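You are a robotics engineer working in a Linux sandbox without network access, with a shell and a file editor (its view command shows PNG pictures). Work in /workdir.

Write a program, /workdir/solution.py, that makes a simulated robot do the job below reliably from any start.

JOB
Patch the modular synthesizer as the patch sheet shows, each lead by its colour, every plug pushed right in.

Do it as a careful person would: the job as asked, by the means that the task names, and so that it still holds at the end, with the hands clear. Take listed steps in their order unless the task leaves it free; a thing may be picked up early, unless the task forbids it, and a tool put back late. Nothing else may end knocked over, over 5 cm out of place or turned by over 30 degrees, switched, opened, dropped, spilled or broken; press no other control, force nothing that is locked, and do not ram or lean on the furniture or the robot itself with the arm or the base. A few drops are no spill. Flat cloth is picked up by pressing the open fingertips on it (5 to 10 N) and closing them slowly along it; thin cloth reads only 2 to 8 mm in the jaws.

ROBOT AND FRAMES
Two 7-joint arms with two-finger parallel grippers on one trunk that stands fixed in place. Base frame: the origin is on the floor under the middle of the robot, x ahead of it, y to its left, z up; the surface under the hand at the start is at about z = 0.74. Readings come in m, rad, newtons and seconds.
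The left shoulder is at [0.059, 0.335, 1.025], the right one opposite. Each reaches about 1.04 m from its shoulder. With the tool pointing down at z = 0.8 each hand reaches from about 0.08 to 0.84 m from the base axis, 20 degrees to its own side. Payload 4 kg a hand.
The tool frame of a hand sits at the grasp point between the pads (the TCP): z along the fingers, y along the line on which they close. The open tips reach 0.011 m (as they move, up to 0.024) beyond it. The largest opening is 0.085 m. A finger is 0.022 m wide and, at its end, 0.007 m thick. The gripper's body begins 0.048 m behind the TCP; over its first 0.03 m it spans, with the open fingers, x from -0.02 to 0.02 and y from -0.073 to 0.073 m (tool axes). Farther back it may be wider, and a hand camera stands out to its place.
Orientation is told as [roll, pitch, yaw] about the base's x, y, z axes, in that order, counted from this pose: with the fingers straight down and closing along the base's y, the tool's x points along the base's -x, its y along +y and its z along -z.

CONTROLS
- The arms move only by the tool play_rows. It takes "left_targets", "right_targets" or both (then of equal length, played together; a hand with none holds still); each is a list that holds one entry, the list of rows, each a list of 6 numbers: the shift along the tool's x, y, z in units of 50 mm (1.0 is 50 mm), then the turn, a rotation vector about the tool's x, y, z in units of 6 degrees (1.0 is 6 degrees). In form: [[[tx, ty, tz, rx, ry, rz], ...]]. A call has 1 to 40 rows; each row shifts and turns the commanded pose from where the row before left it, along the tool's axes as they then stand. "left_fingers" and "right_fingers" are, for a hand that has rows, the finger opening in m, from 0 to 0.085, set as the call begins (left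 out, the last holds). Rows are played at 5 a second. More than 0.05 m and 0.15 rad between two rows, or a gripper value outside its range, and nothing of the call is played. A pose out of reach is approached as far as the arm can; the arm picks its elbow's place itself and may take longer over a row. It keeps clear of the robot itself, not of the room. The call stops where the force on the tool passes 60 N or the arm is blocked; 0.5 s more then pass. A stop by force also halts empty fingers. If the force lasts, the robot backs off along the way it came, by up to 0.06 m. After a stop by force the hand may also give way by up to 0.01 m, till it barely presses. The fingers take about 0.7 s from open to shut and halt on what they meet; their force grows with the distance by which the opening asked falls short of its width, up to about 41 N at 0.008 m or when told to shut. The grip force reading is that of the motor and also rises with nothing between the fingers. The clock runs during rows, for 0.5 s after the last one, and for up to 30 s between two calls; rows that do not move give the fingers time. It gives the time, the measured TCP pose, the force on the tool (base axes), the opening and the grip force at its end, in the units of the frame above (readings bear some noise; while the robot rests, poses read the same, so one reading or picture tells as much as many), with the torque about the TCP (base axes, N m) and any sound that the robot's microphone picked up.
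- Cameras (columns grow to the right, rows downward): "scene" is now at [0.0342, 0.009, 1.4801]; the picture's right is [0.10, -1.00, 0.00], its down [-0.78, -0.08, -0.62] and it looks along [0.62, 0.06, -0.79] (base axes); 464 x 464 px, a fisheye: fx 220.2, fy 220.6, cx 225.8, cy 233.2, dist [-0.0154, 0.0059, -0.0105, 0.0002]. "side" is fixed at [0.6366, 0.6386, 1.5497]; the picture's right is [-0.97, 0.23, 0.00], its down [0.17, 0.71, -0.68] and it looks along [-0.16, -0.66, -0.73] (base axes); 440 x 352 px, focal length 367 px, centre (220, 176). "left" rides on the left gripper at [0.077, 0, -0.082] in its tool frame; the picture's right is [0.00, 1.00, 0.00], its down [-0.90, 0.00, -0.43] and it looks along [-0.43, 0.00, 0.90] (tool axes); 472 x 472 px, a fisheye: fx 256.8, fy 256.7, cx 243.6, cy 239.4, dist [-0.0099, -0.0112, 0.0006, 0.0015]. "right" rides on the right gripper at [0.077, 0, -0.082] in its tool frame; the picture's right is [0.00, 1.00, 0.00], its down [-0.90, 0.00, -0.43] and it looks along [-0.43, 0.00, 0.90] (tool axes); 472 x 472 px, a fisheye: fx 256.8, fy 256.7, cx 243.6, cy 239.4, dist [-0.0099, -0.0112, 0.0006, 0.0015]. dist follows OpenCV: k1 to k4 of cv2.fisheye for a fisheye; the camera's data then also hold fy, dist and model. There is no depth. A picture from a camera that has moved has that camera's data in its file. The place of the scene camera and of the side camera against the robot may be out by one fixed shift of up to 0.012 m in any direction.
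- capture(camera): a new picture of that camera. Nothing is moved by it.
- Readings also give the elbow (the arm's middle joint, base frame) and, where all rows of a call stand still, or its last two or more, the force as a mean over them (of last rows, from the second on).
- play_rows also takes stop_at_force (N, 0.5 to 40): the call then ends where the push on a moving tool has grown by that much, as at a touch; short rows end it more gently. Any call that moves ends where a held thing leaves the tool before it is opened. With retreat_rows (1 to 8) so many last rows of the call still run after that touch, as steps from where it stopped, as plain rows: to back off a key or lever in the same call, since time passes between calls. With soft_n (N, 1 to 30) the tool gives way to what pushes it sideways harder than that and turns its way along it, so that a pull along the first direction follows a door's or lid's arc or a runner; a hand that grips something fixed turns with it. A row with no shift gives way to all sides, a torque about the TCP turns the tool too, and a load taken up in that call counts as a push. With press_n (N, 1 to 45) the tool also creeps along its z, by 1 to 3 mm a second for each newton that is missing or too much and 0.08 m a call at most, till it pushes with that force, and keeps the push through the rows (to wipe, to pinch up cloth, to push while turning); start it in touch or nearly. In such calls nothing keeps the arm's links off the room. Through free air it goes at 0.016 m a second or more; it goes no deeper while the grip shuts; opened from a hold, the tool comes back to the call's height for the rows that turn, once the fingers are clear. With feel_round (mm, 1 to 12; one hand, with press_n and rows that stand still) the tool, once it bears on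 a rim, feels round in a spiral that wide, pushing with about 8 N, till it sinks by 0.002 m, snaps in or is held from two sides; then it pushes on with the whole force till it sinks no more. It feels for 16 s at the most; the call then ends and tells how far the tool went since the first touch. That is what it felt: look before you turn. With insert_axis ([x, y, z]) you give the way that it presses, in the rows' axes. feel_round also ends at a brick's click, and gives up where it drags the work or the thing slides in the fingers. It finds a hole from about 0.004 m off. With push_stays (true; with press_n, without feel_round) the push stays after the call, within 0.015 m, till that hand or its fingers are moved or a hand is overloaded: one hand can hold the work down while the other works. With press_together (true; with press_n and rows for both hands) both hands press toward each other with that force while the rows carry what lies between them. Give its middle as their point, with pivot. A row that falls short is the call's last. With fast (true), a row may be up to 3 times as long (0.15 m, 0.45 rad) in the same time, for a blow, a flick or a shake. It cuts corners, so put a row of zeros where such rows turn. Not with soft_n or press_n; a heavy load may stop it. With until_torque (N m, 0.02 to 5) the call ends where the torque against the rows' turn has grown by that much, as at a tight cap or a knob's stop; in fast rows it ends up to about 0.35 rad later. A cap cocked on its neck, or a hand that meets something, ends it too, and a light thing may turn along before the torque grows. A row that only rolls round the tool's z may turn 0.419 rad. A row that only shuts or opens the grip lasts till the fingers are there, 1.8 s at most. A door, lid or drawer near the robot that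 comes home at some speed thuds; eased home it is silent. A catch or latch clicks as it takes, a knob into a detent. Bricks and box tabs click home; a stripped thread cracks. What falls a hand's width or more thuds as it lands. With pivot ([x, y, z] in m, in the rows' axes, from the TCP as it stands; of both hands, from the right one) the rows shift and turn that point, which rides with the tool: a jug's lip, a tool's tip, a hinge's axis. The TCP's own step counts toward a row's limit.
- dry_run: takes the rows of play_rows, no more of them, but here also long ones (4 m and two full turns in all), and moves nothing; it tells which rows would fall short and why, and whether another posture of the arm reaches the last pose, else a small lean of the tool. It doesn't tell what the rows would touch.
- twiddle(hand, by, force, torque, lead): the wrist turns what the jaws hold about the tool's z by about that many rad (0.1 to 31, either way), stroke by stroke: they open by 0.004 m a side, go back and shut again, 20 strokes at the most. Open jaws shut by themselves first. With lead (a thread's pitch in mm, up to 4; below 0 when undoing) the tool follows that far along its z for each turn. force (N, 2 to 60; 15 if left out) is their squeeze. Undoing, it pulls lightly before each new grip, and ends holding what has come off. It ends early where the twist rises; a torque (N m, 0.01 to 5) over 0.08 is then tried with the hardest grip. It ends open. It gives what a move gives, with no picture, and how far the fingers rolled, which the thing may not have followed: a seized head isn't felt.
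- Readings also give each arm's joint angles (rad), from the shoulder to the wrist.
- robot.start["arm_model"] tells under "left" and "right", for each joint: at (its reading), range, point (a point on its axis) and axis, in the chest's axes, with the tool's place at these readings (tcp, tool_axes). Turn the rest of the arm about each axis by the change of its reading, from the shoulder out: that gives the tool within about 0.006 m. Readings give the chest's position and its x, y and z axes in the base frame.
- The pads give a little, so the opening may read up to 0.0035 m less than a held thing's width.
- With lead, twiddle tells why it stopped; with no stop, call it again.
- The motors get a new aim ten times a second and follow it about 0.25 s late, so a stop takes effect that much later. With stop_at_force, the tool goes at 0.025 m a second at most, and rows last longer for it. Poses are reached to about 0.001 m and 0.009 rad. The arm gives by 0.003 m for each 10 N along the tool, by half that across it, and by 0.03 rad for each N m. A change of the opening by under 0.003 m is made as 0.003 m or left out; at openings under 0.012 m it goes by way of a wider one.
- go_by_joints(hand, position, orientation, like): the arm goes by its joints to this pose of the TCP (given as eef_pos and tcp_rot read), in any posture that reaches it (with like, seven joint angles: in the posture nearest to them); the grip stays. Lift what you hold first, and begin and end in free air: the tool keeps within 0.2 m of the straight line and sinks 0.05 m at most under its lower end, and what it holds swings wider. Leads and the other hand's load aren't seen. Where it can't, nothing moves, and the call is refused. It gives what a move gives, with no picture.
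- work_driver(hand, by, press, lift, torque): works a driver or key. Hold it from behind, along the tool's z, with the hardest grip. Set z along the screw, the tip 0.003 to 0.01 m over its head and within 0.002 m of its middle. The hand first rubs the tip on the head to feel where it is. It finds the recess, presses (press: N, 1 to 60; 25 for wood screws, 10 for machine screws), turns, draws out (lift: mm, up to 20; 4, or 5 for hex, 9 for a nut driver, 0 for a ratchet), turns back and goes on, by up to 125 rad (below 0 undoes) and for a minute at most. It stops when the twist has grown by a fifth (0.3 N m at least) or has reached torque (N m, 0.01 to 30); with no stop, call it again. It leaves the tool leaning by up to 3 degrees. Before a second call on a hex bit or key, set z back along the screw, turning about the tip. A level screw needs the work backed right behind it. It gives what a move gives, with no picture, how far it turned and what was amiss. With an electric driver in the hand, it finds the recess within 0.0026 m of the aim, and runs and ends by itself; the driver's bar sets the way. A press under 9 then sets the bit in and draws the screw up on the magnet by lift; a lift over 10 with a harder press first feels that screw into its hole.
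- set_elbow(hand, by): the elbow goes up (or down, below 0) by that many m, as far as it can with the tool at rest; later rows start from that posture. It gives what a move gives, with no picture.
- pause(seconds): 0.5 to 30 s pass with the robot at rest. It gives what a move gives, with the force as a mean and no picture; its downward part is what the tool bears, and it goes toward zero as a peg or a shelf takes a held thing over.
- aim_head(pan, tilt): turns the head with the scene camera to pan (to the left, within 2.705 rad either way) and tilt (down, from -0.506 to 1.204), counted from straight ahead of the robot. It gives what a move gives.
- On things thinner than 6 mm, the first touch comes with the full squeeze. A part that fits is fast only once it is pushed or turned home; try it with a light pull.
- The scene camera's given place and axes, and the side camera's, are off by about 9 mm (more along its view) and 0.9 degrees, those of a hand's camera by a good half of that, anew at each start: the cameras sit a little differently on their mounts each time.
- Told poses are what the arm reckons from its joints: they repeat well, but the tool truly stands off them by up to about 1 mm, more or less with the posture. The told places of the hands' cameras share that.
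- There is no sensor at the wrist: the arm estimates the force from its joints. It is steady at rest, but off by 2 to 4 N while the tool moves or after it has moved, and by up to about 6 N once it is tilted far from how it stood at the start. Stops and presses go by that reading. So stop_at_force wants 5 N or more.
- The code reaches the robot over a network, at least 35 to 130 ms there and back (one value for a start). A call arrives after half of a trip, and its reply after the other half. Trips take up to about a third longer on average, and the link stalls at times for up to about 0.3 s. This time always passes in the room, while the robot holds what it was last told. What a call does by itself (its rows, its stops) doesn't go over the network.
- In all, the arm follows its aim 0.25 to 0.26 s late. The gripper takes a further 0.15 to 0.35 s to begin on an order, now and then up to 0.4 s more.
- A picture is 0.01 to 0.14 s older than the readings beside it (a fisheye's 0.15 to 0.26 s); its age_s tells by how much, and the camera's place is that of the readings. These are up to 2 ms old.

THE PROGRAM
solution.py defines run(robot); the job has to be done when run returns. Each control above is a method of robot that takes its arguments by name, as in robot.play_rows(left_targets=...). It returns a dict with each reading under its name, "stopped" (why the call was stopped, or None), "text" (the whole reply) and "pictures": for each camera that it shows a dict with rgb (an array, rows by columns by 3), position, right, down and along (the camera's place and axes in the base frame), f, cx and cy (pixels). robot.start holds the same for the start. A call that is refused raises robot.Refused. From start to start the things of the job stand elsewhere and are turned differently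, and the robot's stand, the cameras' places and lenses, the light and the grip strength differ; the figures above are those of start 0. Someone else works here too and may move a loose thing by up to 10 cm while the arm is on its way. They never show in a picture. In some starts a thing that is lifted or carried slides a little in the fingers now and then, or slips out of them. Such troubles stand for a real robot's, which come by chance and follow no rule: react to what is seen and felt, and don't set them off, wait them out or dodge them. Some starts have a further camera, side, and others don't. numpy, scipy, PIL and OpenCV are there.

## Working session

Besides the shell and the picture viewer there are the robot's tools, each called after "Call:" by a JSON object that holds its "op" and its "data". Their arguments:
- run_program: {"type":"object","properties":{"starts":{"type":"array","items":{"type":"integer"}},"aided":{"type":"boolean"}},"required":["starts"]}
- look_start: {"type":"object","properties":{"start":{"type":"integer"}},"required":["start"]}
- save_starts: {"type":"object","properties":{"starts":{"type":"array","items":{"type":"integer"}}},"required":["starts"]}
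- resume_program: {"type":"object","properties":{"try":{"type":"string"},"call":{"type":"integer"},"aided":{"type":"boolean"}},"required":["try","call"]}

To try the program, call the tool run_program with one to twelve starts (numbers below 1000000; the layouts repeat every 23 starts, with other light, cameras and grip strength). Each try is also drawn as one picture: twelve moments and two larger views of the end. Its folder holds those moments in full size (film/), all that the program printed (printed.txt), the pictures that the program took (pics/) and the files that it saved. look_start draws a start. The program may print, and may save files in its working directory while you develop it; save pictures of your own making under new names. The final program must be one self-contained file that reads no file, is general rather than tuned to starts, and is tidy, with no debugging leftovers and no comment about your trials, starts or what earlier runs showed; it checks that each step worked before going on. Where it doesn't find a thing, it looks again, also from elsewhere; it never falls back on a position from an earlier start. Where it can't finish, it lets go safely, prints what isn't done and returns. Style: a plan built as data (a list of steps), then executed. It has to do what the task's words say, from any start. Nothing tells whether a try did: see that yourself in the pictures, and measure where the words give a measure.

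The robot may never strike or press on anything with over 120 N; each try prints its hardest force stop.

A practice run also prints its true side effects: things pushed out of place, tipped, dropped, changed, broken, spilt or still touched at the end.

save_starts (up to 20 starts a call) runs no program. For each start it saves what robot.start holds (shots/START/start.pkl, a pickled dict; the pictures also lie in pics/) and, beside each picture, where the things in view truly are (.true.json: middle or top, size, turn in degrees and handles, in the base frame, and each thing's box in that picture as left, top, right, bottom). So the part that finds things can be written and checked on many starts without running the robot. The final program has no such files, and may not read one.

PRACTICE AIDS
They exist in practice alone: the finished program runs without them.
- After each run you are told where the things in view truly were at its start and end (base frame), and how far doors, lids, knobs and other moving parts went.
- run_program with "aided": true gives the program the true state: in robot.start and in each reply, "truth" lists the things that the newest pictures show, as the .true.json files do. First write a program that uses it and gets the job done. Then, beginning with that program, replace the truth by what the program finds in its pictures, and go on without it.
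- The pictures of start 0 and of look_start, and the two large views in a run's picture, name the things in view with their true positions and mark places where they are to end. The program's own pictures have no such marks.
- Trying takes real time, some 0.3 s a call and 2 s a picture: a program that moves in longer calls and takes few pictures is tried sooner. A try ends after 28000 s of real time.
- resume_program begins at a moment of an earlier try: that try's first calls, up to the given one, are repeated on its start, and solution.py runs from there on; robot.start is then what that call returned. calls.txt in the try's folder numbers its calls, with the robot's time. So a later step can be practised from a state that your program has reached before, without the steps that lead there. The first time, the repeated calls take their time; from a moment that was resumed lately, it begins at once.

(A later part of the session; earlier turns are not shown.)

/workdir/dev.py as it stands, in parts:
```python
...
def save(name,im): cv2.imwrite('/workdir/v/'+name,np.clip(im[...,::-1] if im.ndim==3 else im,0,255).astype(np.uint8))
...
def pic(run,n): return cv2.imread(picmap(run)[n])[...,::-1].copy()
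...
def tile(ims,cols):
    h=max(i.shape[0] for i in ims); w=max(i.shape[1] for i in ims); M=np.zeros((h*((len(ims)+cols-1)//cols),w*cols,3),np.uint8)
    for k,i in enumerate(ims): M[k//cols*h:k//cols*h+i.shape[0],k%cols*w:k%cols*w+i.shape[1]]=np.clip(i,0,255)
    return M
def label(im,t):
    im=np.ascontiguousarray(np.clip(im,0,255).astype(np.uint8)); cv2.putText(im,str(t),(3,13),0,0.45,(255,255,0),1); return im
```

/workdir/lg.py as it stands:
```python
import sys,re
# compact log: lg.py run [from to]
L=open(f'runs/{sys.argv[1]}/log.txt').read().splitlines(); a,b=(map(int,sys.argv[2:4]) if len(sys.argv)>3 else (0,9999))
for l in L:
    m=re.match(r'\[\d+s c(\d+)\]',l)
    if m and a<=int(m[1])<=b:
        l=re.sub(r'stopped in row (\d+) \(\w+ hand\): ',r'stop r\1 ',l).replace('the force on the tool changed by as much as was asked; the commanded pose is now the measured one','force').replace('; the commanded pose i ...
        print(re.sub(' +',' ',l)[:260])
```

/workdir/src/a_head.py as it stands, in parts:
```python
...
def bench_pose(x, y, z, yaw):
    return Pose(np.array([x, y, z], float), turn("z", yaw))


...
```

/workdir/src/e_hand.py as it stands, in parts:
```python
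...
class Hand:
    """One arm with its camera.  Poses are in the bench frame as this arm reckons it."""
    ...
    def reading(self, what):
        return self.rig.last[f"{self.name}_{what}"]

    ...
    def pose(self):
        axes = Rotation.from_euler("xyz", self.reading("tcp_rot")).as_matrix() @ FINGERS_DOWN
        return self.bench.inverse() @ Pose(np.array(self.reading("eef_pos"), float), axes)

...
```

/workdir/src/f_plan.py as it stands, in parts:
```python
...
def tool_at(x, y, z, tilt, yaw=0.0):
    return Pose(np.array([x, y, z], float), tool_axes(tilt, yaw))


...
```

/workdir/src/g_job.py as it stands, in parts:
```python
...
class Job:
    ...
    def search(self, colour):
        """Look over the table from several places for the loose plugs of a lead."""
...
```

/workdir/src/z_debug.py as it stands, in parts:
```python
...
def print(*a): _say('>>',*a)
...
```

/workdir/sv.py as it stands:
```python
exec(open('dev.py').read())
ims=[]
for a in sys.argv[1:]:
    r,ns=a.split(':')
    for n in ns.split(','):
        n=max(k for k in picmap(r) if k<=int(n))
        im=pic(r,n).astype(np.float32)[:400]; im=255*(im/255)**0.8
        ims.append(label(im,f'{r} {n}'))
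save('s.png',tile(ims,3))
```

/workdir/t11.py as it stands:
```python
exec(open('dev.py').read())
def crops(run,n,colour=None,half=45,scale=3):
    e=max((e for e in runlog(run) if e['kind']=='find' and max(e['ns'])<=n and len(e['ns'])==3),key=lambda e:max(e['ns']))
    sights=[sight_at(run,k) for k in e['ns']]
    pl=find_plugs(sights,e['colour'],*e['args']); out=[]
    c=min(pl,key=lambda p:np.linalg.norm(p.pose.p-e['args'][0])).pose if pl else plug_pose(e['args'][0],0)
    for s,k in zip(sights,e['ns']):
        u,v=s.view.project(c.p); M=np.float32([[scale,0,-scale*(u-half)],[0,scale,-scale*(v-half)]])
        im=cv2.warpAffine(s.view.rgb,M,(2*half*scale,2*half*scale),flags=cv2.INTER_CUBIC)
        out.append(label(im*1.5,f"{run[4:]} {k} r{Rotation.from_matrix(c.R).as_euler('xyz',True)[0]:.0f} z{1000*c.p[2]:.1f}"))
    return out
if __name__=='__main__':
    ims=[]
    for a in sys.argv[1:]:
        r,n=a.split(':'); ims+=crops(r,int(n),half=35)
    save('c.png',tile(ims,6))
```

Call:
{"op": "resume_program", "data": {"try": "020_start3", "call": 443}}

```text
start 3: the program ran to its end; ended at 748 s after 12 calls; force stops 0; side effects: none; picture: runs/021_start3/film.png
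truly, at the start (base frame, m): yellow patch lead middle [0.469, 0.332, 0.743]; yellow patch plug middle [0.575, 0.361, 0.746], turned -87.0 degrees; yellow patch plug middle [0.579, 0.307, 0.746], turned -88.0 degrees; green patch lead middle [0.479, 0.243, 0.743]; green patch plug middle [0.59, 0.245, 0.746], turned -101.0 degrees; green patch plug middle [0.577, 0.193, 0.746], turned -105.0 degrees; red patch lead middle [0.445, 0.085, 0.743]; red patch plug middle [0.545, 0.135, 0.746], turned -78.0 degrees; red patch plug middle [0.556, 0.082, 0.746], turned -78.0 degrees; white patch lead middle [0.479, 0.0, 0.743]; white patch plug middle [0.582, 0.039, 0.746], turned -83.0 degrees; white patch plug middle [0.588, -0.015, 0.746], turned -83.0 degrees; blue patch lead middle [0.419, -0.086, 0.743]; blue patch plug middle [0.53, -0.08, 0.746], turned -101.0 degrees; blue patch plug middle [0.521, -0.133, 0.746], turned -101.0 degrees; orange patch lead middle [0.543, -0.288, 0.743]
truly, at the end (base frame, m): yellow patch lead middle [0.568, 0.144, 0.834]; yellow patch plug middle [0.64, 0.041, 0.848], turned -90.0 degrees; yellow patch plug middle [0.64, 0.25, 0.848], turned -90.0 degrees; green patch lead middle [0.572, 0.002, 0.803]; green patch plug middle [0.64, 0.07, 0.848], turned -90.0 degrees; green patch plug middle [0.64, -0.02, 0.848], turned 77.0 degrees; red patch lead middle [0.554, 0.251, 0.797]; red patch plug middle [0.64, 0.28, 0.848], turned -90.0 degrees; red patch plug middle [0.64, 0.22, 0.848], turned -90.0 degrees; white patch lead middle [0.525, -0.118, 0.777]; white patch plug middle [0.556, -0.007, 0.748], turned -39.0 degrees; white patch plug middle [0.64, -0.11, 0.848], turned -90.0 degrees; blue patch lead middle [0.547, 0.13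, 0.816]; blue patch plug middle [0.64, 0.1, 0.848], turned -90.0 degrees; blue patch plug middle [0.64, 0.16, 0.848], turned -90.0 degrees; orange patch lead middle [0.546, -0.021, 0.818]
start 735.0 0.0118 39.3 [0.6227, 0.011, 0.8667] [-22.8, -6.2, 8.0] snap None
0.013 737.5 0.0129 0.1 [0.6227, 0.0106, 0.8667] [1.1, 0.6, -0.6] None None
0.0145 738.7 0.0129 0.0 [0.6227, 0.0106, 0.8667] [1.1, 0.3, -0.6] None None
0.016 739.9 0.0159 0.0 [0.6227, 0.0106, 0.8667] [1.0, 0.4, -0.5] None None
0.019 741.0 0.0189 0.1 [0.6227, 0.0106, 0.8667] [1.0, 0.6, -0.7] None None
0.0 742.6 0.0118 40.3 [0.6227, 0.0107, 0.8667] [1.1, 0.1, -0.4] None None
0.015 744.2 0.0148 0.0 [0.6227, 0.0107, 0.8667] [1.2, 0.1, -0.4] None None
up 745.0 0.0148 0.1 [0.6309, 0.0111, 0.8703] [-3.1, -0.4, 0.8] None None
up 745.8 0.0148 0.1 [0.631, 0.0112, 0.8755] [-0.4, -1.0, -0.4] None None
up 746.6 0.0148 0.0 [0.6291, 0.0103, 0.8798] [0.1, 1.0, 0.4] None None
up 747.4 0.0148 0.1 [0.6263, 0.0115, 0.884] [2.2, 0.7, -0.3] None None
up 748.1 0.0148 0.0 [0.6236, 0.011, 0.8878] [1.3, 0.2, 0.3] None None
time_s: 748.1
left_eef_pos: [0.4823, 0.532, 1.0499]
left_tcp_rot: [0.0, -0.213, 0.436]
left_wrist_force: [0.0, -0.1, -0.1]
left_wrist_torque: [-0.06, -0.08, -0.06]
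left_gripper_width: 0.0166
left_finger_force: 0.0
left_joint angles: [-1.178, 0.415, -1.063, 1.571, -2.693, -1.175, -0.382]
left_elbow: [0.1149, 0.486, 1.4121]
right_eef_pos: [0.6236, 0.011, 0.8878]
right_tcp_rot: [-0.007, -0.481, 0.0]
right_wrist_force: [1.3, 0.2, 0.3]
right_wrist_torque: [-0.12, 0.35, -0.02]
right_gripper_width: 0.0148
right_finger_force: 0.0
right_joint angles: [0.553, 0.75, -0.232, 1.424, -2.409, -0.731, -1.194]
```

```bash
cd /workdir && cat > solution.py <<'E'
import numpy as np
def run(robot):
    def show(t,r): print(t, round(r['time_s'],1), r['right_gripper_width'], r['right_finger_force'], r['right_eef_pos'], r['right_wrist_force'], r.get('heard'), r.get('stopped'))
    Z=[[[0]*6]*3]
    r=robot.play_rows(right_targets=Z); show('still',r); print(r['text'][:200].replace('\n',' '), list(r))
    r=robot.play_rows(right_targets=[[[0.002,0,0,0,0,0]]]); show('tiny',r)
    r=robot.play_rows(right_targets=[[[0.002,0,0,0,0,0]]],stop_at_force=0.5); show('tiny stop',r)
    r=robot.play_rows(right_targets=[[[0.002,0,0,0,0,0]]]); show('tiny',r)
    for w in (0.019,0.022,0.025,0.028,0.032,0.017):
        r=robot.play_rows(right_targets=Z,right_fingers=w); show(w,r)
    r=robot.play_rows(right_targets=[[[0,0,-0.1,0,0,0]]]); show('up',r)
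E
```

```text
(no output)
```

Call:
{"op": "resume_program", "data": {"try": "020_start3", "call": 443}}

```text
start 3: the program ran to its end; ended at 748 s after 11 calls; force stops 0; side effects: none; picture: runs/022_start3/film.png
truly, at the start (base frame, m): yellow patch lead middle [0.469, 0.332, 0.743]; yellow patch plug middle [0.575, 0.361, 0.746], turned -87.0 degrees; yellow patch plug middle [0.579, 0.307, 0.746], turned -88.0 degrees; green patch lead middle [0.479, 0.243, 0.743]; green patch plug middle [0.59, 0.245, 0.746], turned -101.0 degrees; green patch plug middle [0.577, 0.193, 0.746], turned -105.0 degrees; red patch lead middle [0.445, 0.085, 0.743]; red patch plug middle [0.545, 0.135, 0.746], turned -78.0 degrees; red patch plug middle [0.556, 0.082, 0.746], turned -78.0 degrees; white patch lead middle [0.479, 0.0, 0.743]; white patch plug middle [0.582, 0.039, 0.746], turned -83.0 degrees; white patch plug middle [0.588, -0.015, 0.746], turned -83.0 degrees; blue patch lead middle [0.419, -0.086, 0.743]; blue patch plug middle [0.53, -0.08, 0.746], turned -101.0 degrees; blue patch plug middle [0.521, -0.133, 0.746], turned -101.0 degrees; orange patch lead middle [0.543, -0.288, 0.743]
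truly, at the end (base frame, m): yellow patch lead middle [0.568, 0.144, 0.834]; yellow patch plug middle [0.64, 0.041, 0.848], turned -98.0 degrees; yellow patch plug middle [0.64, 0.25, 0.848], turned -90.0 degrees; green patch lead middle [0.573, 0.002, 0.803]; green patch plug middle [0.64, 0.07, 0.848], turned -90.0 degrees; green patch plug middle [0.64, -0.02, 0.848], turned 90.0 degrees; red patch lead middle [0.554, 0.251, 0.797]; red patch plug middle [0.64, 0.28, 0.848], turned -90.0 degrees; red patch plug middle [0.64, 0.22, 0.848], turned -90.0 degrees; white patch lead middle [0.525, -0.118, 0.777]; white patch plug middle [0.556, -0.007, 0.748], turned -40.0 degrees; white patch plug middle [0.64, -0.11, 0.848], turned -90.0 degrees; blue patch lead middle [0.547, 0.13, 0.816]; blue patch plug middle [0.64, 0.1, 0.848], turned -90.0 degrees; blue patch plug middle [0.64, 0.16, 0.848], turned -90.0 degrees; orange patch lead middle [0.546, -0.021, 0.818]
still 736.2 0.0118 39.7 [0.6227, 0.011, 0.8667] [-22.7, -6.3, 7.8] None None
time_s: 736.2 left_eef_pos: [0.4818, 0.5321, 1.0505] left_tcp_rot: [0.0, -0.214, 0.436] left_wrist_force: [-0.1, -0.3, -0.1] left_mean force: [-0.05, -0.33, -0.12] left_wrist_torque: [-0.07, -0.12, -0 ['stopped', 'text', 'time_s', 'left_eef_pos', 'left_tcp_rot', 'left_wrist_force', 'left_mean force', 'left_wrist_torque', 'left_gripper_width', 'left_finger_force', 'left_joint angles', 'left_elbow', 'right_eef_pos', 'right_tcp_rot', 'right_wrist_force', 'right_mean force', 'right_wrist_torque', 'right_gripper_width', 'right_finger_force', 'right_joint angles', 'right_elbow', "right joints allow a turn about the tool's z of", 'chest position', 'chest axes', 'head pan, tilt', 'pictures']
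tiny 737.0 0.0118 39.7 [0.6228, 0.0109, 0.8669] [-24.3, -5.6, 7.4] None None
tiny stop 737.7 0.0118 40.0 [0.6228, 0.0109, 0.8669] [-24.1, -5.5, 7.2] None None
tiny 738.5 0.0118 39.5 [0.6228, 0.011, 0.8669] [-24.3, -6.1, 7.1] None None
0.019 740.9 0.0189 0.0 [0.6228, 0.0108, 0.8669] [-0.5, -0.3, 0.7] None None
0.022 742.1 0.0215 0.1 [0.6227, 0.0106, 0.8669] [-0.4, -1.6, 0.7] None None
0.025 743.2 0.0244 0.1 [0.6226, 0.0103, 0.8669] [-1.0, -1.4, 1.4] None None
0.028 744.4 0.0278 0.1 [0.6225, 0.0104, 0.8671] [-0.9, -0.7, 1.4] None None
0.032 745.8 0.0314 0.1 [0.6225, 0.0104, 0.8672] [-0.6, -0.4, 1.5] None None
0.017 747.4 0.0163 0.1 [0.6231, 0.0111, 0.8666] [0.6, 0.4, 1.3] None None
up 748.1 0.0166 0.5 [0.631, 0.0112, 0.8695] [-2.4, -0.2, -0.4] None None
```

```bash
cd /workdir && cat > held.py <<'E'
import re,sys,glob,numpy as np
N=r'(-?[\d.]+)'
for f in sorted(glob.glob(f'runs/{sys.argv[1]}_*/log.txt')):
    find=sett=w=None
    for l in open(f):
        if '] find' in l: find=l
        elif 'settled' in l: sett=l
        elif 'gripped' in l: w=float(l.split('gripped')[1].split()[0])
        elif 'pop' in l: w=None
        elif 'share' in l and 'TRUE' in l and w and '(' in l:
            s=[float(v) for v in re.search(rf'\({N},{N},{N}\) yaw {N} pitch {N}',sett).groups()]
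            near=lambda L,p:min(L,key=lambda t:np.linalg.norm(np.array(t[:3])-p))
            T=lambda l:[[float(v) for v in m] for m in re.findall(rf'\({N},{N},{N}\) yaw {N} tilt {N}',l)]
            F=near([[float(v) for v in m] for m in re.findall(rf'\({N},{N},{N}\) yaw {N} pitch {N} ov {N}',find)],s[:3])
            t=near(T(find),s[:3]); h=max(T(l),key=lambda t:t[2])
            if t[2]!=6 or t[4]!=0 or abs(h[2]-140)>1.5 or abs(h[4])>1 or abs(h[0]+50)>2:
                print(f[9:-8],l.split()[1],l.split()[3],f"fit z{F[2]} p{F[4]} ov{F[5]} | used z{s[2]} p{s[4]} | true z{t[2]} t{t[4]} | w {1000*w:.1f} | held dx {h[0]+50:.0f} dz {h[2]-140:.0f} t{h[4]}")
E
python held.py 020; python lg.py 020_start21 350 669 | grep -v -E 'share|settled' | sed -E 's/ q \[.*//; s/TRUE.*//; s/play press//' | cut -c1-120 | head -70; python sv.py 020_start21:350,370,431,470,540,575
```

```text
start0 c113] red fit z7.1 p7.3 ov0.81 | used z7.1 p7.3 | true z9.0 t1.0 | w 12.1 | held dx 3 dz 0 t-6.0
start0 c134] white fit z10.4 p-2.8 ov0.82 | used z10.4 p-2.8 | true z6.0 t0.0 | w 12.1 | held dx 2 dz -5 t3.0
start0 c178] white fit z8.7 p-1.2 ov0.86 | used z6.0 p-0.0 | true z8.0 t0.0 | w 12.1 | held dx 0 dz 0 t1.0
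start0 c198] blue fit z8.4 p4.3 ov0.85 | used z8.4 p4.3 | true z7.0 t6.0 | w 12.1 | held dx 3 dz -1 t-1.0
start0 c282] blue fit z3.3 p0.5 ov0.86 | used z6.0 p0.0 | true z6.0 t2.0 | w 12.1 | held dx 4 dz -2 t1.0
start0 c506] yellow fit z8.5 p0.3 ov0.83 | used z6.0 p-0.0 | true z8.0 t0.0 | w 12.3 | held dx 3 dz -2 t0.0
start1 c92] white fit z9.4 p-0.2 ov0.87 | used z6.0 p-0.0 | true z8.0 t0.0 | w 11.9 | held dx 6 dz 0 t-1.0
start1 c190] green fit z6.5 p-2.7 ov0.81 | used z6.0 p-0.0 | true z6.0 t1.0 | w 11.9 | held dx 1 dz 0 t0.0
start1 c209] green fit z11.8 p0.1 ov0.82 | used z11.8 p0.1 | true z8.0 t0.0 | w 12.3 | held dx 1 dz -4 t0.0
start1 c263] green fit z9.0 p8.4 ov0.84 | used z9.0 p8.4 | true z8.0 t12.0 | w 11.9 | held dx 3 dz 1 t3.0
start1 c314] red fit z7.0 p-7.6 ov0.76 | used z7.0 p-7.6 | true z6.0 t0.0 | w 11.9 | held dx 11 dz -6 t5.0
start1 c347] red fit z7.9 p-3.1 ov0.85 | used z6.0 p-0.0 | true z6.0 t0.0 | w 11.9 | held dx 4 dz -2 t0.0
start1 c385] red fit z16.3 p33.4 ov0.85 | used z16.3 p33.4 | true z15.0 t33.0 | w 11.9 | held dx 6 dz 1 t0.0
start1 c550] blue fit z9.8 p2.3 ov0.81 | used z9.8 p2.3 | true z8.0 t9.0 | w 11.9 | held dx 1 dz -2 t6.0
start1 c590] yellow fit z7.3 p-5.1 ov0.87 | used z6.0 p0.0 | true z6.0 t0.0 | w 11.9 | held dx 2 dz 0 t0.0
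start1 c611] yellow fit z6.9 p2.8 ov0.85 | used z6.9 p2.8 | true z6.0 t0.0 | w 11.9 | held dx 5 dz 0 t-3.0
start21 c30] red fit z7.1 p-3.0 ov0.85 | used z6.0 p-0.0 | true z6.0 t0.0 | w 12.0 | held dx -1 dz 1 t-2.0
start21 c51] red fit z6.9 p-0.9 ov0.85 | used z6.0 p0.0 | true z8.0 t0.0 | w 12.5 | held dx -1 dz -1 t0.0
start21 c70] blue fit z7.3 p-3.2 ov0.83 | used z6.0 p0.0 | true z6.0 t1.0 | w 12.0 | held dx 0 dz 0 t0.0
start21 c106] blue fit z7.3 p2.4 ov0.87 | used z7.3 p2.4 | true z8.0 t0.0 | w 12.7 | held dx 1 dz -1 t-3.0
start21 c129] white fit z8.6 p-2.8 ov0.8 | used z6.0 p-0.0 | true z6.0 t0.0 | w 12.0 | held dx 4 dz 0 t0.0
start21 c163] white fit z8.6 p-0.6 ov0.86 | used z6.0 p-0.0 | true z8.0 t0.0 | w 13.2 | held dx 3 dz -1 t0.0
start21 c188] green fit z7.0 p-4.7 ov0.8 | used z6.0 p-0.0 | true z6.0 t0.0 | w 12.0 | held dx -2 dz 0 t-2.0
start21 c237] green fit z20.3 p35.3 ov0.84 | used z20.3 p35.3 | true z17.0 t40.0 | w 12.7 | held dx 5 dz -5 t-4.0
start21 c337] yellow fit z7.8 p-0.7 ov0.87 | used z6.0 p-0.0 | true z8.0 t0.0 | w 12.7 | held dx 2 dz 1 t-1.0
start3 c65] red fit z9.2 p0.1 ov0.85 | used z6.0 p0.0 | true z8.0 t0.0 | w 12.9 | held dx 1 dz 1 t0.0
start3 c121] blue fit z6.8 p1.1 ov0.83 | used z6.0 p0.0 | true z8.0 t0.0 | w 12.9 | held dx 2 dz 1 t0.0
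start3 c328] green fit z6.4 p0.5 ov0.87 | used z6.0 p-0.0 | true z6.0 t0.0 | w 11.8 | held dx 8 dz 0 t-1.0
start3 c347] yellow fit z6.9 p-6.4 ov0.87 | used z6.9 p-6.4 | true z6.0 t0.0 | w 11.8 | held dx 1 dz -2 t6.0
start3 c389] yellow fit z8.8 p-3.4 ov0.88 | used z6.0 p-0.0 | true z8.0 t0.0 | w 12.9 | held dx 3 dz -1 t0.0
start4 c49] red fit z7.9 p0.4 ov0.86 | used z6.0 p0.0 | true z8.0 t0.0 | w 12.4 | held dx -1 dz 0 t0.0
start4 c90] blue fit z7.7 p1.4 ov0.83 | used z6.0 p0.0 | true z8.0 t0.0 | w 12.1 | held dx 0 dz -2 t-1.0
start4 c115] green fit z6.1 p-4.1 ov0.68 | used z6.0 p0.0 | true z6.0 t0.0 | w 12.1 | held dx 5 dz -1 t-8.0
start4 c162] green fit z6.4 p-8.1 ov0.86 | used z6.4 p-8.1 | true z9.0 t-4.0 | w 12.1 | held dx 4 dz 4 t-1.0
start4 c195] green fit z6.7 p2.5 ov0.88 | used z6.7 p2.5 | true z6.0 t0.0 | w 12.1 | held dx 11 dz -1 t-3.0
start4 c237] green fit z5.9 p1.3 ov0.87 | used z6.0 p-0.0 | true z6.0 t0.0 | w 12.1 | held dx 8 dz -1 t-1.0
start4 c287] yellow fit z6.3 p-11.4 ov0.8 | used z6.3 p-11.4 | true z6.0 t0.0 | w 12.1 | held dx 16 dz -2 t8.0
start4 c355] yellow fit z13.2 p21.2 ov0.78 | used z13.2 p21.2 | true z13.0 t27.0 | w 12.1 | held dx -0 dz -1 t3.0
start5 c49] red fit z6.3 p-0.6 ov0.88 | used z6.0 p0.0 | true z7.0 t0.0 | w 12.2 | held dx -1 dz 0 t0.0
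start5 c121] blue fit z6.7 p0.2 ov0.84 | used z6.0 p0.0 | true z8.0 t0.0 | w 12.2 | held dx 5 dz -1 t-1.0
start5 c327] green fit z7.3 p2.2 ov0.83 | used z7.3 p2.2 | true z8.0 t0.0 | w 12.2 | held dx 5 dz -6 t-2.0
start5 c401] green fit z8.3 p9.1 ov0.87 | used z8.3 p9.1 | true z8.0 t8.0 | w 12.2 | held dx 5 dz -4 t-16.0
start5 c463] green fit z5.4 p3.9 ov0.89 | used z5.4 p3.9 | true z6.0 t0.0 | w 12.2 | held dx 1 dz 0 t-3.0
start5 c486] yellow fit z6.5 p-6.2 ov0.86 | used z6.5 p-6.2 | true z6.0 t0.0 | w 12.2 | held dx 1 dz -2 t6.0
start5 c547] yellow fit z7.9 p-0.9 ov0.87 | used z6.0 p-0.0 | true z8.0 t0.0 | w 12.2 | held dx 3 dz 1 t1.0
[602s c350] find orange [346, 348, 350] (27.3,-355.9,6.4) y14.4 p-10.7 ov 0.84 | (16.2,-303.0,7.0) y13.2 p-12.8 ov 0.83 
[602s c350] pick left orange lean 22.0 cost 0.0
[615s c355] gripped 0.012 tool err [-0.5 -0.4 0.3]
[617s c356] way orange jack 11 y -0.12 direct [ 0.03 -0.32] cost 2.4
[626s c361]  (-30.7,-121.6,107.4) y-0.4 p0.5 [-15 -9 4] 
[634s c367]  (-30.6,-119.4,104.3) y-0.1 p0.2 [-15 -9 2] 
[641s c373]  (-30.6,-120.9,109.7) y-0.4 p0.4 [-16 -8 4] 
[649s c379]  (-30.7,-119.9,100.8) y0.2 p0.3 [-15 -9 2] 
[657s c385]  (-30.5,-121.3,114.4) y0.2 p0.3 [-16 -8 5] 
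[665s c391]  (-30.6,-116.5,106.0) y-0.2 p-0.2 [-15 -10 3] 
[673s c397]  (-30.8,-123.6,107.5) y0.1 p-0.0 [-16 -9 4] 
[680s c403]  (-30.1,-119.0,107.8) y-0.3 p0.6 [-15 -10 2] 
[688s c409]  (-30.5,-125.5,109.6) y-0.4 p0.2 [-14 -9 2] 
[690s c410] >> the orange plug does not go into its jack
[696s c412] play row 5 (left hand): F (11.9,-305.8,20.1) y13.2 p-12.9 [0 1 2] 
[703s c416] find orange [416] (-10.1,-309.5,6.0) y9.9 p-0.0 ov 0.75 | (15.4,-316.4,6.0) y-5.8 p-0.0 ov 0.73 
[706s c418] find orange [418] (-16.2,-309.0,6.0) y-174.6 p0.1 ov 0.75 | (12.4,-308.6,6.0) y-5.8 p-0.0 ov 0.70 
[710s c420] find orange [420] 
[713s c422] find orange [422] (-9.1,-308.9,6.0) y8.7 p-0.0 ov 0.72 | (13.7,-311.6,6.0) y-8.8 p-0.0 ov 0.70 | (-23.8,-310
[716s c424] find orange [424] (-7.6,-310.5,6.0) y7.4 p-0.0 ov 0.77 | (14.5,-317.4,6.0) y-9.3 p-0.0 ov 0.73 
[722s c430] find orange [426, 428, 430] (5.3,-305.4,16.2) y-4.0 p-17.3 ov 0.75 | (-20.4,-307.0,10.3) y-171.8 p18.9 ov 0.
[722s c430] pick left orange lean 16.0 cost 0.3
[736s c435] gripped 0.012 tool err [0.2 0.3 0.1]
[739s c436] way orange jack 11 y -0.12 lift [-0.085 -0.26 ] cost 4.0
[765s c447]  (-27.3,-122.3,110.5) y-0.4 p0.2 [-11 -8 5] 
[773s c453]  (-11.2,-122.5,105.5) y-0.4 p0.4 [-7 -6 3] 
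[775s c454]  (-11.1,-122.1,104.4) y-0.5 p-4.1 [-21 -13 7] 
[777s c455]  (-11.1,-122.3,106.4) y-0.6 p5.8 [-17 -14 3] 
[780s c456]  (-10.9,-121.8,103.4) y-0.4 p-8.7 [-24 -13 8] 
[783s c457]  (-11.0,-121.8,107.2) y-0.5 p10.8 [-18 -12 5] 
[786s c458]  (-10.5,-121.7,102.5) y-0.3 p-13.8 [-27 -14 7] 
[788s c459] >> the orange plug does not go into its jack
[794s c461] play row 6 (left hand): F (0.5,-306.3,27.8) y-4.0 p-17.3 [-1 1 1] 
[801s c465] find orange [465] (-1.9,-314.4,6.0) y-16.2 p-0.0 ov 0.85 | (-32.9,-310.4,6.0) y175.6 p0.0 ov 0.67 
[804s c467] find orange [467] (-13.4,-306.9,6.0) y12.3 p-0.0 ov 0.78 | (-24.8,-310.5,6.0) y-171.4 p0.0 ov 0.67 
[808s c469] find orange [469] 
[811s c471] find orange [471] (-18.0,-308.1,6.0) y7.7 p-0.0 ov 0.75 | (-2.2,-309.7,6.0) y-12.0 p-0.0 ov 0.75 
[814s c473] find orange [473] (-2.3,-316.4,6.0) y-13.7 p-0.0 ov 0.76 | (-26.7,-312.5,6.0) y-179.0 p0.0 ov 0.64 
[820s c479] find orange [475, 477, 479] (-12.2,-302.7,19.5) y-22.2 p-2.0 ov 0.79 | (-23.8,-308.9,5.8) y-158.2 p39.0 ov 0
[820s c479] pick left orange lean 16.0 cost 1.4
[831s c484] gripped 0.012 tool err [0.2 0.4 0.2]
[833s c485] way orange jack 11 y -0.12 direct [-0.0329 -0.3104] cost 4.0
[843s c492]  (-32.7,-120.9,107.4) y0.1 p0.8 [-16 -7 2] 
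[851s c498]  (-32.6,-122.1,105.0) y-0.4 p0.6 [-16 -8 1] 
[859s c504]  (-27.6,-119.8,116.0) y0.1 p-0.1 [-16 -8 6] 
[860s c505]  (-26.4,-120.0,113.3) y-0.1 p-4.9 [-21 -11 7] 
[863s c506]  (-25.1,-120.0,114.5) y-0.0 p5.2 [-16 -12 0] 
[865s c507]  {'heard': 'snap'} (-17.6,-120.0,108.8) y-0.1 p-8.9 [-23 -12 2] 
[869s c509] >> the left hand did not get where it was sent
[870s c510] pick left orange lean 22.0 cost 0.0
[878s c515] gripped 0.012 tool err [ 0.8 0.1 -0.3]
[880s c516] play {'heard': 'pop'} (-49.4,-119.5,107.8) y0.1 p0.2 [0 1 0] 
[880s c516] way orange jack 11 y -0.12 lift [-0.085 -0.26 ] cost 6.0
[905s c525]  (-20.5,-120.1,107.0) y0.1 p0.7 [-16 -8 2] 
[907s c526]  (-19.8,-120.1,106.0) y0.0 p-3.8 [-23 -10 6] 
[909s c527]  {'heard': 'snap'} (-13.2,-120.0,109.5) y0.2 p5.4 [-20 -10 4] 
[912s c529] >> the left hand did not get where it was sent
[916s c532] find orange [532] (-34.0,-169.9,6.0) y-165.2 p0.0 ov 0.68 | (-25.6,-161.3,6.0) y-32.4 p0.0 ov 0.61 
[918s c534] find orange [534] (-33.0,-169.7,6.0) y-1.0 p0.0 ov 0.86 
[924s c540] find orange [536, 538, 540] (-37.1,-168.9,5.9) y175.5 p-1.6 ov 0.66 
[924s c540] >> the orange plug lies where the left hand cannot grip it
[935s c543] find orange [543] (-28.6,-166.1,6.0) y10.5 p-0.0 ov 0.68 
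[938s c545] find orange [545] (-32.5,-169.9,6.0) y-1.0 p0.0 ov 0.85 
[943s c551] find orange [547, 549, 551] (-38.1,-168.8,6.3) y177.1 p-3.7 ov 0.65 
[943s c551] >> the orange plug lies where the left hand cannot grip it
[953s c552] pick left orange lean 22.0 cost 0.0
[960s c557] gripped 0.012 tool err [0.1 0.4 0.3]
[962s c558] play {'heard': 'pop'} (-48.1,-120.6,107.7) y0.3 p0.1 [0 3 0] 
[962s c558] way orange jack 11 y -0.12 lift [-0.085 -0.23 ] cost 6.5
[987s c567]  {'heard': 'snap'} (-13.9,-120.1,108.6) y-0.2 p0.3 [-18 -8 5] 
```

View /workdir/v/s.png

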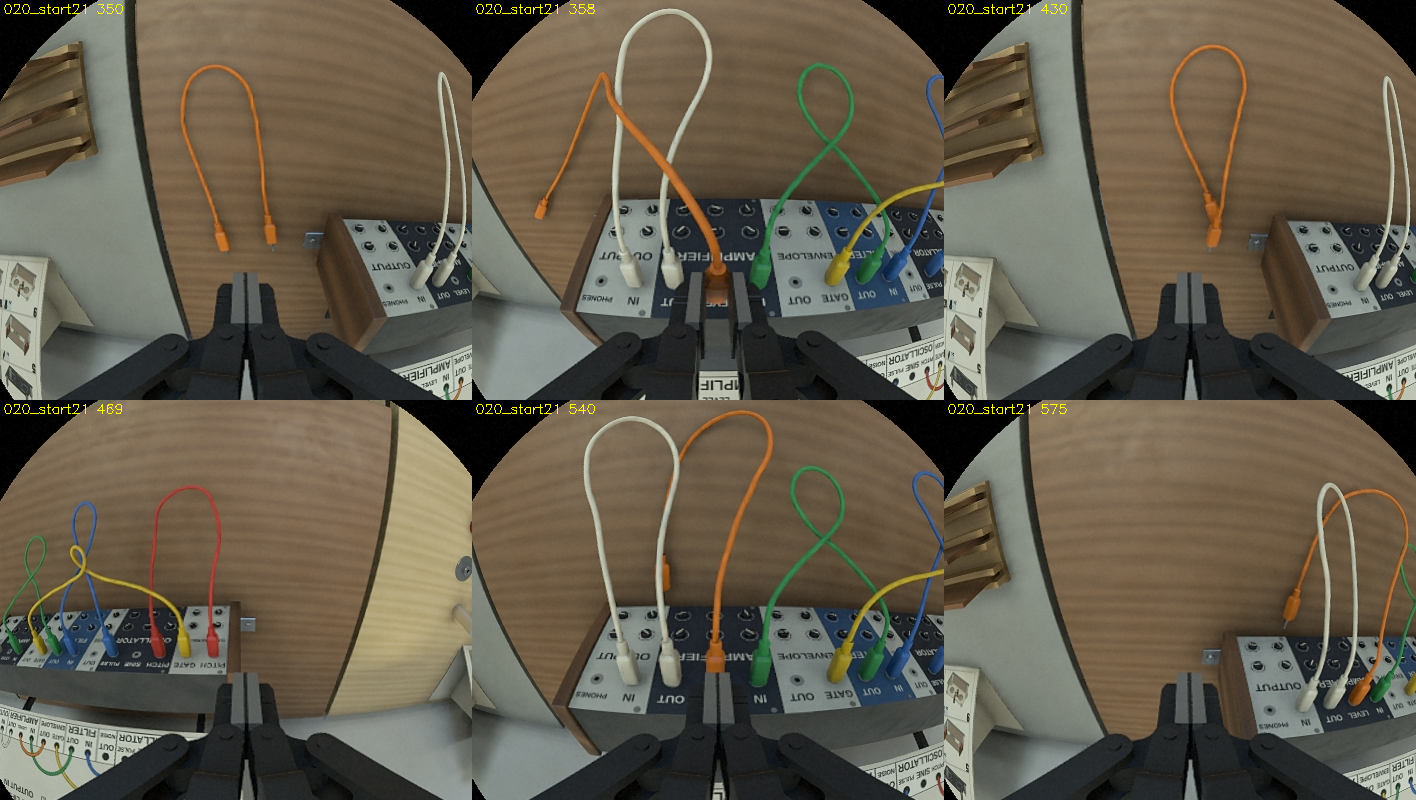

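```bash
cd /workdir && f() { echo "== $1"; python lg.py $1 $2 $3 | grep -E 'find.*, |gripped|share|pick' | sed -E 's/ q \[.*//' | cut -c1-200; }; f 020_start1 300 314; f 020_start1 82 92; f 020_start3 318 328; f 020_start4 185 195; f 020_start4 228 237; f 020_start4 277 287; f 020_start1 375 385; f 020_start21 120 129; python t11.py 020_start3:323 020_start4:190 020_start4:232 020_start4:282 020_start1:305 020_start1:87
```

```text
== 020_start1
[497s c302] find red [298, 300, 302] (-50.4,32.4,7.0) y17.2 p-7.6 ov 0.76 | (-60.0,54.5,8.9) y54.0 p0.3 ov 0.76 | (-67.1,37.5,9.6) y-112.5 p3.8 ov 0.72 TRUE (-56.2,59.3,7.0) y-128 t2 | (-44.7,33.9,6.0
[497s c302] pick left red lean 16.0 cost 0.5
[511s c307] gripped 0.0119 tool err [ 0. -0.8 5. ]
[532s c314] share red 1.0 TRUE (-151.6,31.5,25.0) y-1 t75 | (-39.4,210.2,134.0) y-178 t5
== 020_start1
[143s c84] find white [80, 82, 84] (-97.6,-41.9,9.4) y53.5 p-0.2 ov 0.87 TRUE (-96.1,-42.1,8.0) y53 t0 | (-13.3,-150.2,108.0) y-0 t0
[143s c84] pick right white lean 22.0 cost 2.3
[154s c89] gripped 0.0119 tool err [-0.6 0.6 0.2]
[158s c92] share white 1.0 TRUE (-43.6,-178.0,140.0) y-119 t-1 | (-13.3,-150.2,108.0) y-0 t0
== 020_start3
[530s c320] find green [316, 318, 320] (-163.4,41.1,6.4) y128.1 p0.5 ov 0.87 TRUE (-13.5,0.1,108.0) y0 t0 | (-162.5,41.7,6.0) y130 t0
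[530s c320] pick left green lean 22.0 cost 4.0
[545s c325] gripped 0.0118 tool err [ 0.2 -0.4 0.2]
[551s c328] share green 1.0 TRUE (-13.5,0.1,108.0) y0 t0 | (-41.8,-90.6,140.0) y141 t-1
== 020_start4
[329s c187] find green [183, 185, 187] (-153.8,4.8,6.7) y103.8 p2.5 ov 0.88 TRUE (-9.6,-88.6,108.0) y180 t-1 | (-155.2,10.2,6.0) y-75 t0
[329s c187] pick right green lean 16.0 cost 4.7
[339s c192] gripped 0.0121 tool err [-0. 0.4 -0.2]
[344s c195] share green 1.0 TRUE (-9.6,-88.6,108.0) y180 t0 | (-38.9,1.1,139.0) y180 t-3
== 020_start4
[398s c229] find green [225, 227, 229] (-149.9,14.5,5.9) y86.5 p1.3 ov 0.87 TRUE (-9.6,-88.6,108.0) y180 t0 | (-150.2,20.2,6.0) y-93 t0
[398s c229] pick right green lean 16.0 cost 4.5
[407s c234] gripped 0.0121 tool err [0.6 0.4 0.4]
[412s c237] share green 1.0 TRUE (-9.6,-88.6,108.0) y180 t0 | (-41.7,1.1,139.0) y180 t-1
== 020_start4
[489s c279] find yellow [275, 277, 279] (-109.5,122.3,6.3) y-50.2 p-11.4 ov 0.80 | (-73.6,188.8,96.4) y-31.8 p-33.1 ov 0.58 TRUE (-15.5,181.5,108.0) y0 t0 | (-104.7,117.8,6.0) y-73 t0
[489s c279] pick right yellow lean 16.0 cost 1.0
[505s c284] gripped 0.0121 tool err [-0.6 0.7 0.4]
[510s c287] share yellow 0.75 TRUE (-15.5,181.5,108.0) y0 t0 | (-33.6,-26.8,138.0) y-89 t8
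== 020_start1
[628s c377] find red [373, 375, 377] (-165.0,19.2,16.3) y127.2 p33.4 ov 0.85 TRUE (-169.4,22.0,15.0) y-32 t33 | (-10.0,151.1,108.0) y-104 t1
[628s c377] pick left red lean 16.0 cost 3.9
[644s c382] gripped 0.0119 tool err [ 0.7 -0.2 0.3]
[649s c385] share red 1.0 TRUE (-44.4,208.4,141.0) y-175 t0 | (-9.8,151.1,108.0) y-109 t0
== 020_start21
[204s c121] find white [117, 119, 121] (-33.1,-94.2,8.6) y27.5 p-2.8 ov 0.80 | (-58.2,-46.5,8.4) y28.1 p-4.2 ov 0.80 TRUE (-58.0,-45.4,6.0) y28 t0 | (-31.9,-92.8,6.0) y28 t0
[204s c121] pick left white lean 22.0 cost 1.5
[214s c126] gripped 0.012 tool err [-0.3 -0.1 0.3]
[218s c129] share white 1.0 TRUE (-59.8,-42.3,8.0) y41 t0 | (-45.7,-180.0,140.0) y-0 t0
```

View /workdir/v/c.png

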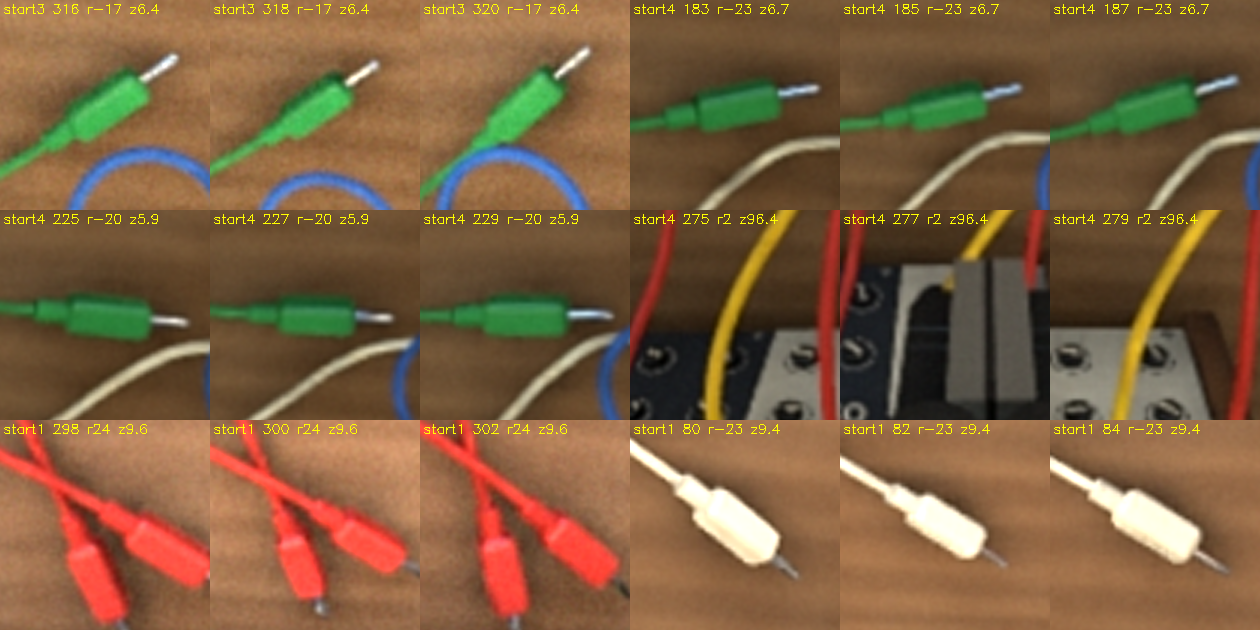

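```bash
cd /workdir && cat > t12.py <<'E'
from dev import *
ims=[]
for a in sys.argv[1:]:
    r,ns=a.split(':')
    for n in ns.split(','):
        im=pic(r,int(n)).astype(np.float32)[225:345,204:284]; im=255*(im/255)**0.75
        ims.append(label(cv2.resize(im,None,fx=3,fy=3,interpolation=cv2.INTER_CUBIC),f'{r[4:]} {n}'))
save('c.png',tile(ims,6))
E
python t12.py 020_start3:30,65,86,141,347,438 020_start1:209,314 020_start0:134 020_start4:287 020_start21:237,358
```

```text
(no output)
```

View /workdir/v/c.png

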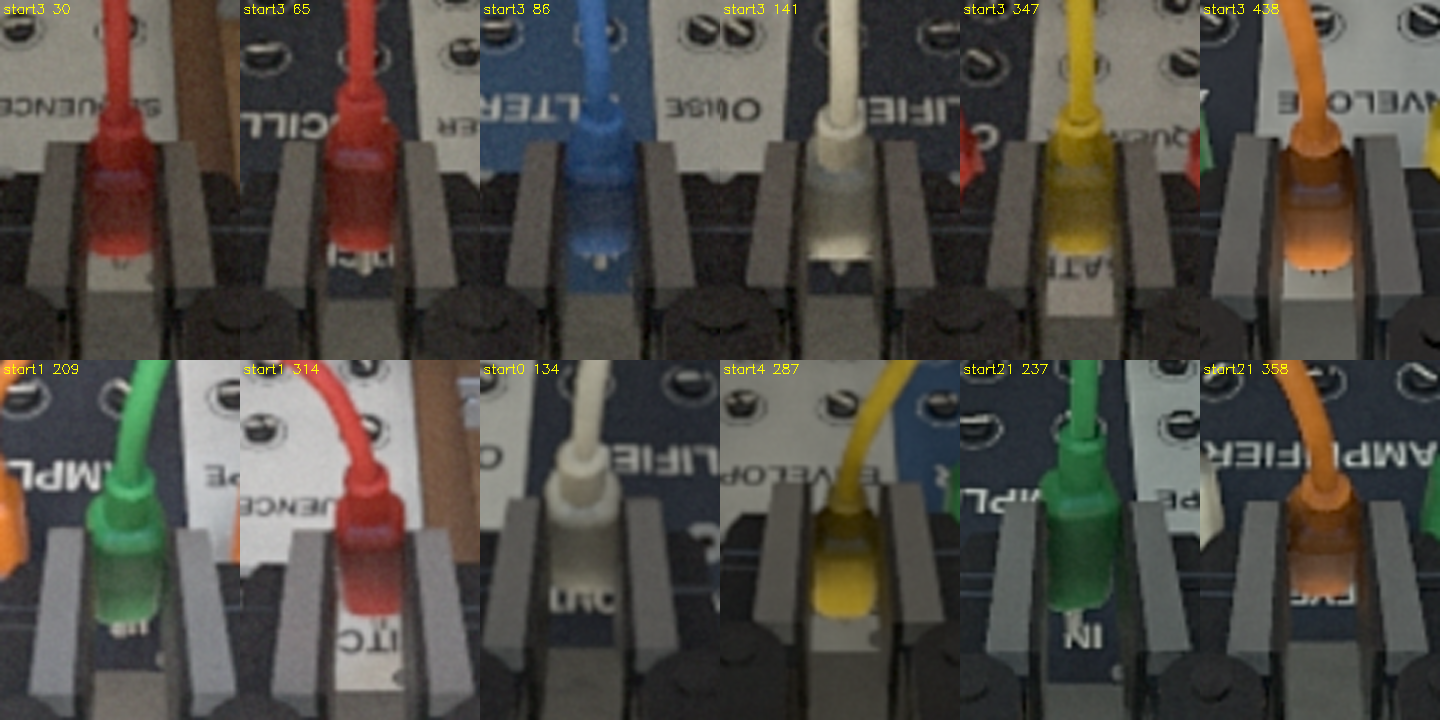

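```bash
cd /workdir && cat src/[a-y]_*.py > solution.py && cat >> solution.py <<'E'
def run(robot):
    rig=Rig(robot); hand=Hand(rig,'left',bench_pose(0,0,0,0))
    def dry(goal):
        at=hand.pose; spin=Rotation.from_matrix(at.R.T@goal.R).as_rotvec(True)
        r=robot.dry_run(left_targets=[[[*((goal.p-at.p)@at.R/0.05).tolist(),*(spin/6).tolist()]]])
        return r['text'].split('\n')[0][:70]
    for x,y,z in ((0.48,0.335,1.15),(0.42,0.335,1.15),(0.36,0.335,1.15),(0.42,0.15,1.15),(0.42,0.0,1.15),(0.42,0.335,1.25),(0.6,0.1,1.27),(0.65,-0.05,1.27),(0.36,0.335,0.9)):
        print(x,y,z,dry(tool_at(x,y,z,22)))
    for x,y,z in ((0.55,0.335,1.15),(0.42,0.335,1.15),(0.42,0.0,1.15),(0.42,0.45,1.15),(0.38,0.335,0.9)):
        g=tool_at(x,y,z,22); r=hand.go(g); print(x,y,z,r['stopped'],(hand.pose.p-g.p).round(3),np.round(hand.reading('joint angles'),1),r['time_s'])
E
```

```text
(no output)
```

Call:
{"op": "resume_program", "data": {"try": "020_start3", "call": 14}}

```text
start 3: the program ran to its end; ended at 56 s after 14 calls; force stops 0; side effects: none; picture: runs/023_start3/film.png
truly, at the start (base frame, m): yellow patch lead middle [0.469, 0.332, 0.743]; yellow patch plug middle [0.575, 0.361, 0.746], turned -87.0 degrees; yellow patch plug middle [0.579, 0.307, 0.746], turned -88.0 degrees; green patch lead middle [0.479, 0.243, 0.743]; green patch plug middle [0.59, 0.245, 0.746], turned -101.0 degrees; green patch plug middle [0.577, 0.193, 0.746], turned -105.0 degrees; red patch lead middle [0.445, 0.085, 0.743]; red patch plug middle [0.545, 0.135, 0.746], turned -78.0 degrees; red patch plug middle [0.556, 0.082, 0.746], turned -78.0 degrees; white patch lead middle [0.479, 0.0, 0.743]; white patch plug middle [0.582, 0.039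, 0.746], turned -83.0 degrees; white patch plug middle [0.588, -0.015, 0.746], turned -83.0 degrees; blue patch lead middle [0.419, -0.086, 0.743]; blue patch plug middle [0.53, -0.08, 0.746], turned -101.0 degrees; blue patch plug middle [0.521, -0.133, 0.746], turned -101.0 degrees; orange patch lead middle [0.543, -0.288, 0.743]
truly, at the end (base frame, m): yellow patch lead middle [0.469, 0.332, 0.743]; yellow patch plug middle [0.575, 0.361, 0.746], turned -87.0 degrees; yellow patch plug middle [0.579, 0.307, 0.746], turned -88.0 degrees; green patch lead middle [0.479, 0.243, 0.743]; green patch plug middle [0.59, 0.245, 0.746], turned -101.0 degrees; green patch plug middle [0.577, 0.193, 0.746], turned -105.0 degrees; red patch lead middle [0.445, 0.085, 0.743]; red patch plug middle [0.545, 0.135, 0.746], turned -78.0 degrees; red patch plug middle [0.556, 0.082, 0.746], turned -78.0 degrees; white patch lead middle [0.479, 0.0, 0.743]; white patch plug middle [0.582, 0.039, 0.746], turned -83.0 degrees; white patch plug middle [0.588, -0.015, 0.746], turned -83.0 degrees; blue patch lead middle [0.419, -0.086, 0.743]; blue patch plug middle [0.53, -0.08, 0.746], turned -101.0 degrees; blue patch plug middle [0.521, -0.133, 0.746], turned -101.0 degrees; orange patch lead middle [0.543, -0.288, 0.743]
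0.48 0.335 1.15 every row is in reach
0.42 0.335 1.15 every row is in reach
0.36 0.335 1.15 every row is in reach
0.42 0.15 1.15 every row is in reach
0.42 0.0 1.15 every row is in reach
0.42 0.335 1.25 every row is in reach
0.6 0.1 1.27 every row is in reach
0.65 -0.05 1.27 left hand would fall short: row 1 (row 1: joint 4 at its end (1 is at 
0.36 0.335 0.9 every row is in reach
0.55 0.335 1.15 None [ 0.001  0.001 -0.   ] [-0.5  0.2 -0.6  1.4 -3.  -1.2 -0.1] 44.5
0.42 0.335 1.15 None [ 0.    -0.001  0.001] [-1.8  0.3 -2.2  1.7 -2.8 -1.2 -0.4] 47.5
0.42 0.0 1.15 None [ 0.     0.    -0.001] [-1.8 -0.3 -2.5  1.3 -3.1 -1.3 -0.7] 50.0
0.42 0.45 1.15 None [ 0.001  0.001 -0.001] [-1.9  0.4 -2.   1.7 -2.7 -1.3 -0.1] 53.2
0.38 0.335 0.9 None [ 0.001 -0.    -0.   ] [-1.   0.2 -1.1  2.5 -2.5 -0.3 -0.7] 55.8
```

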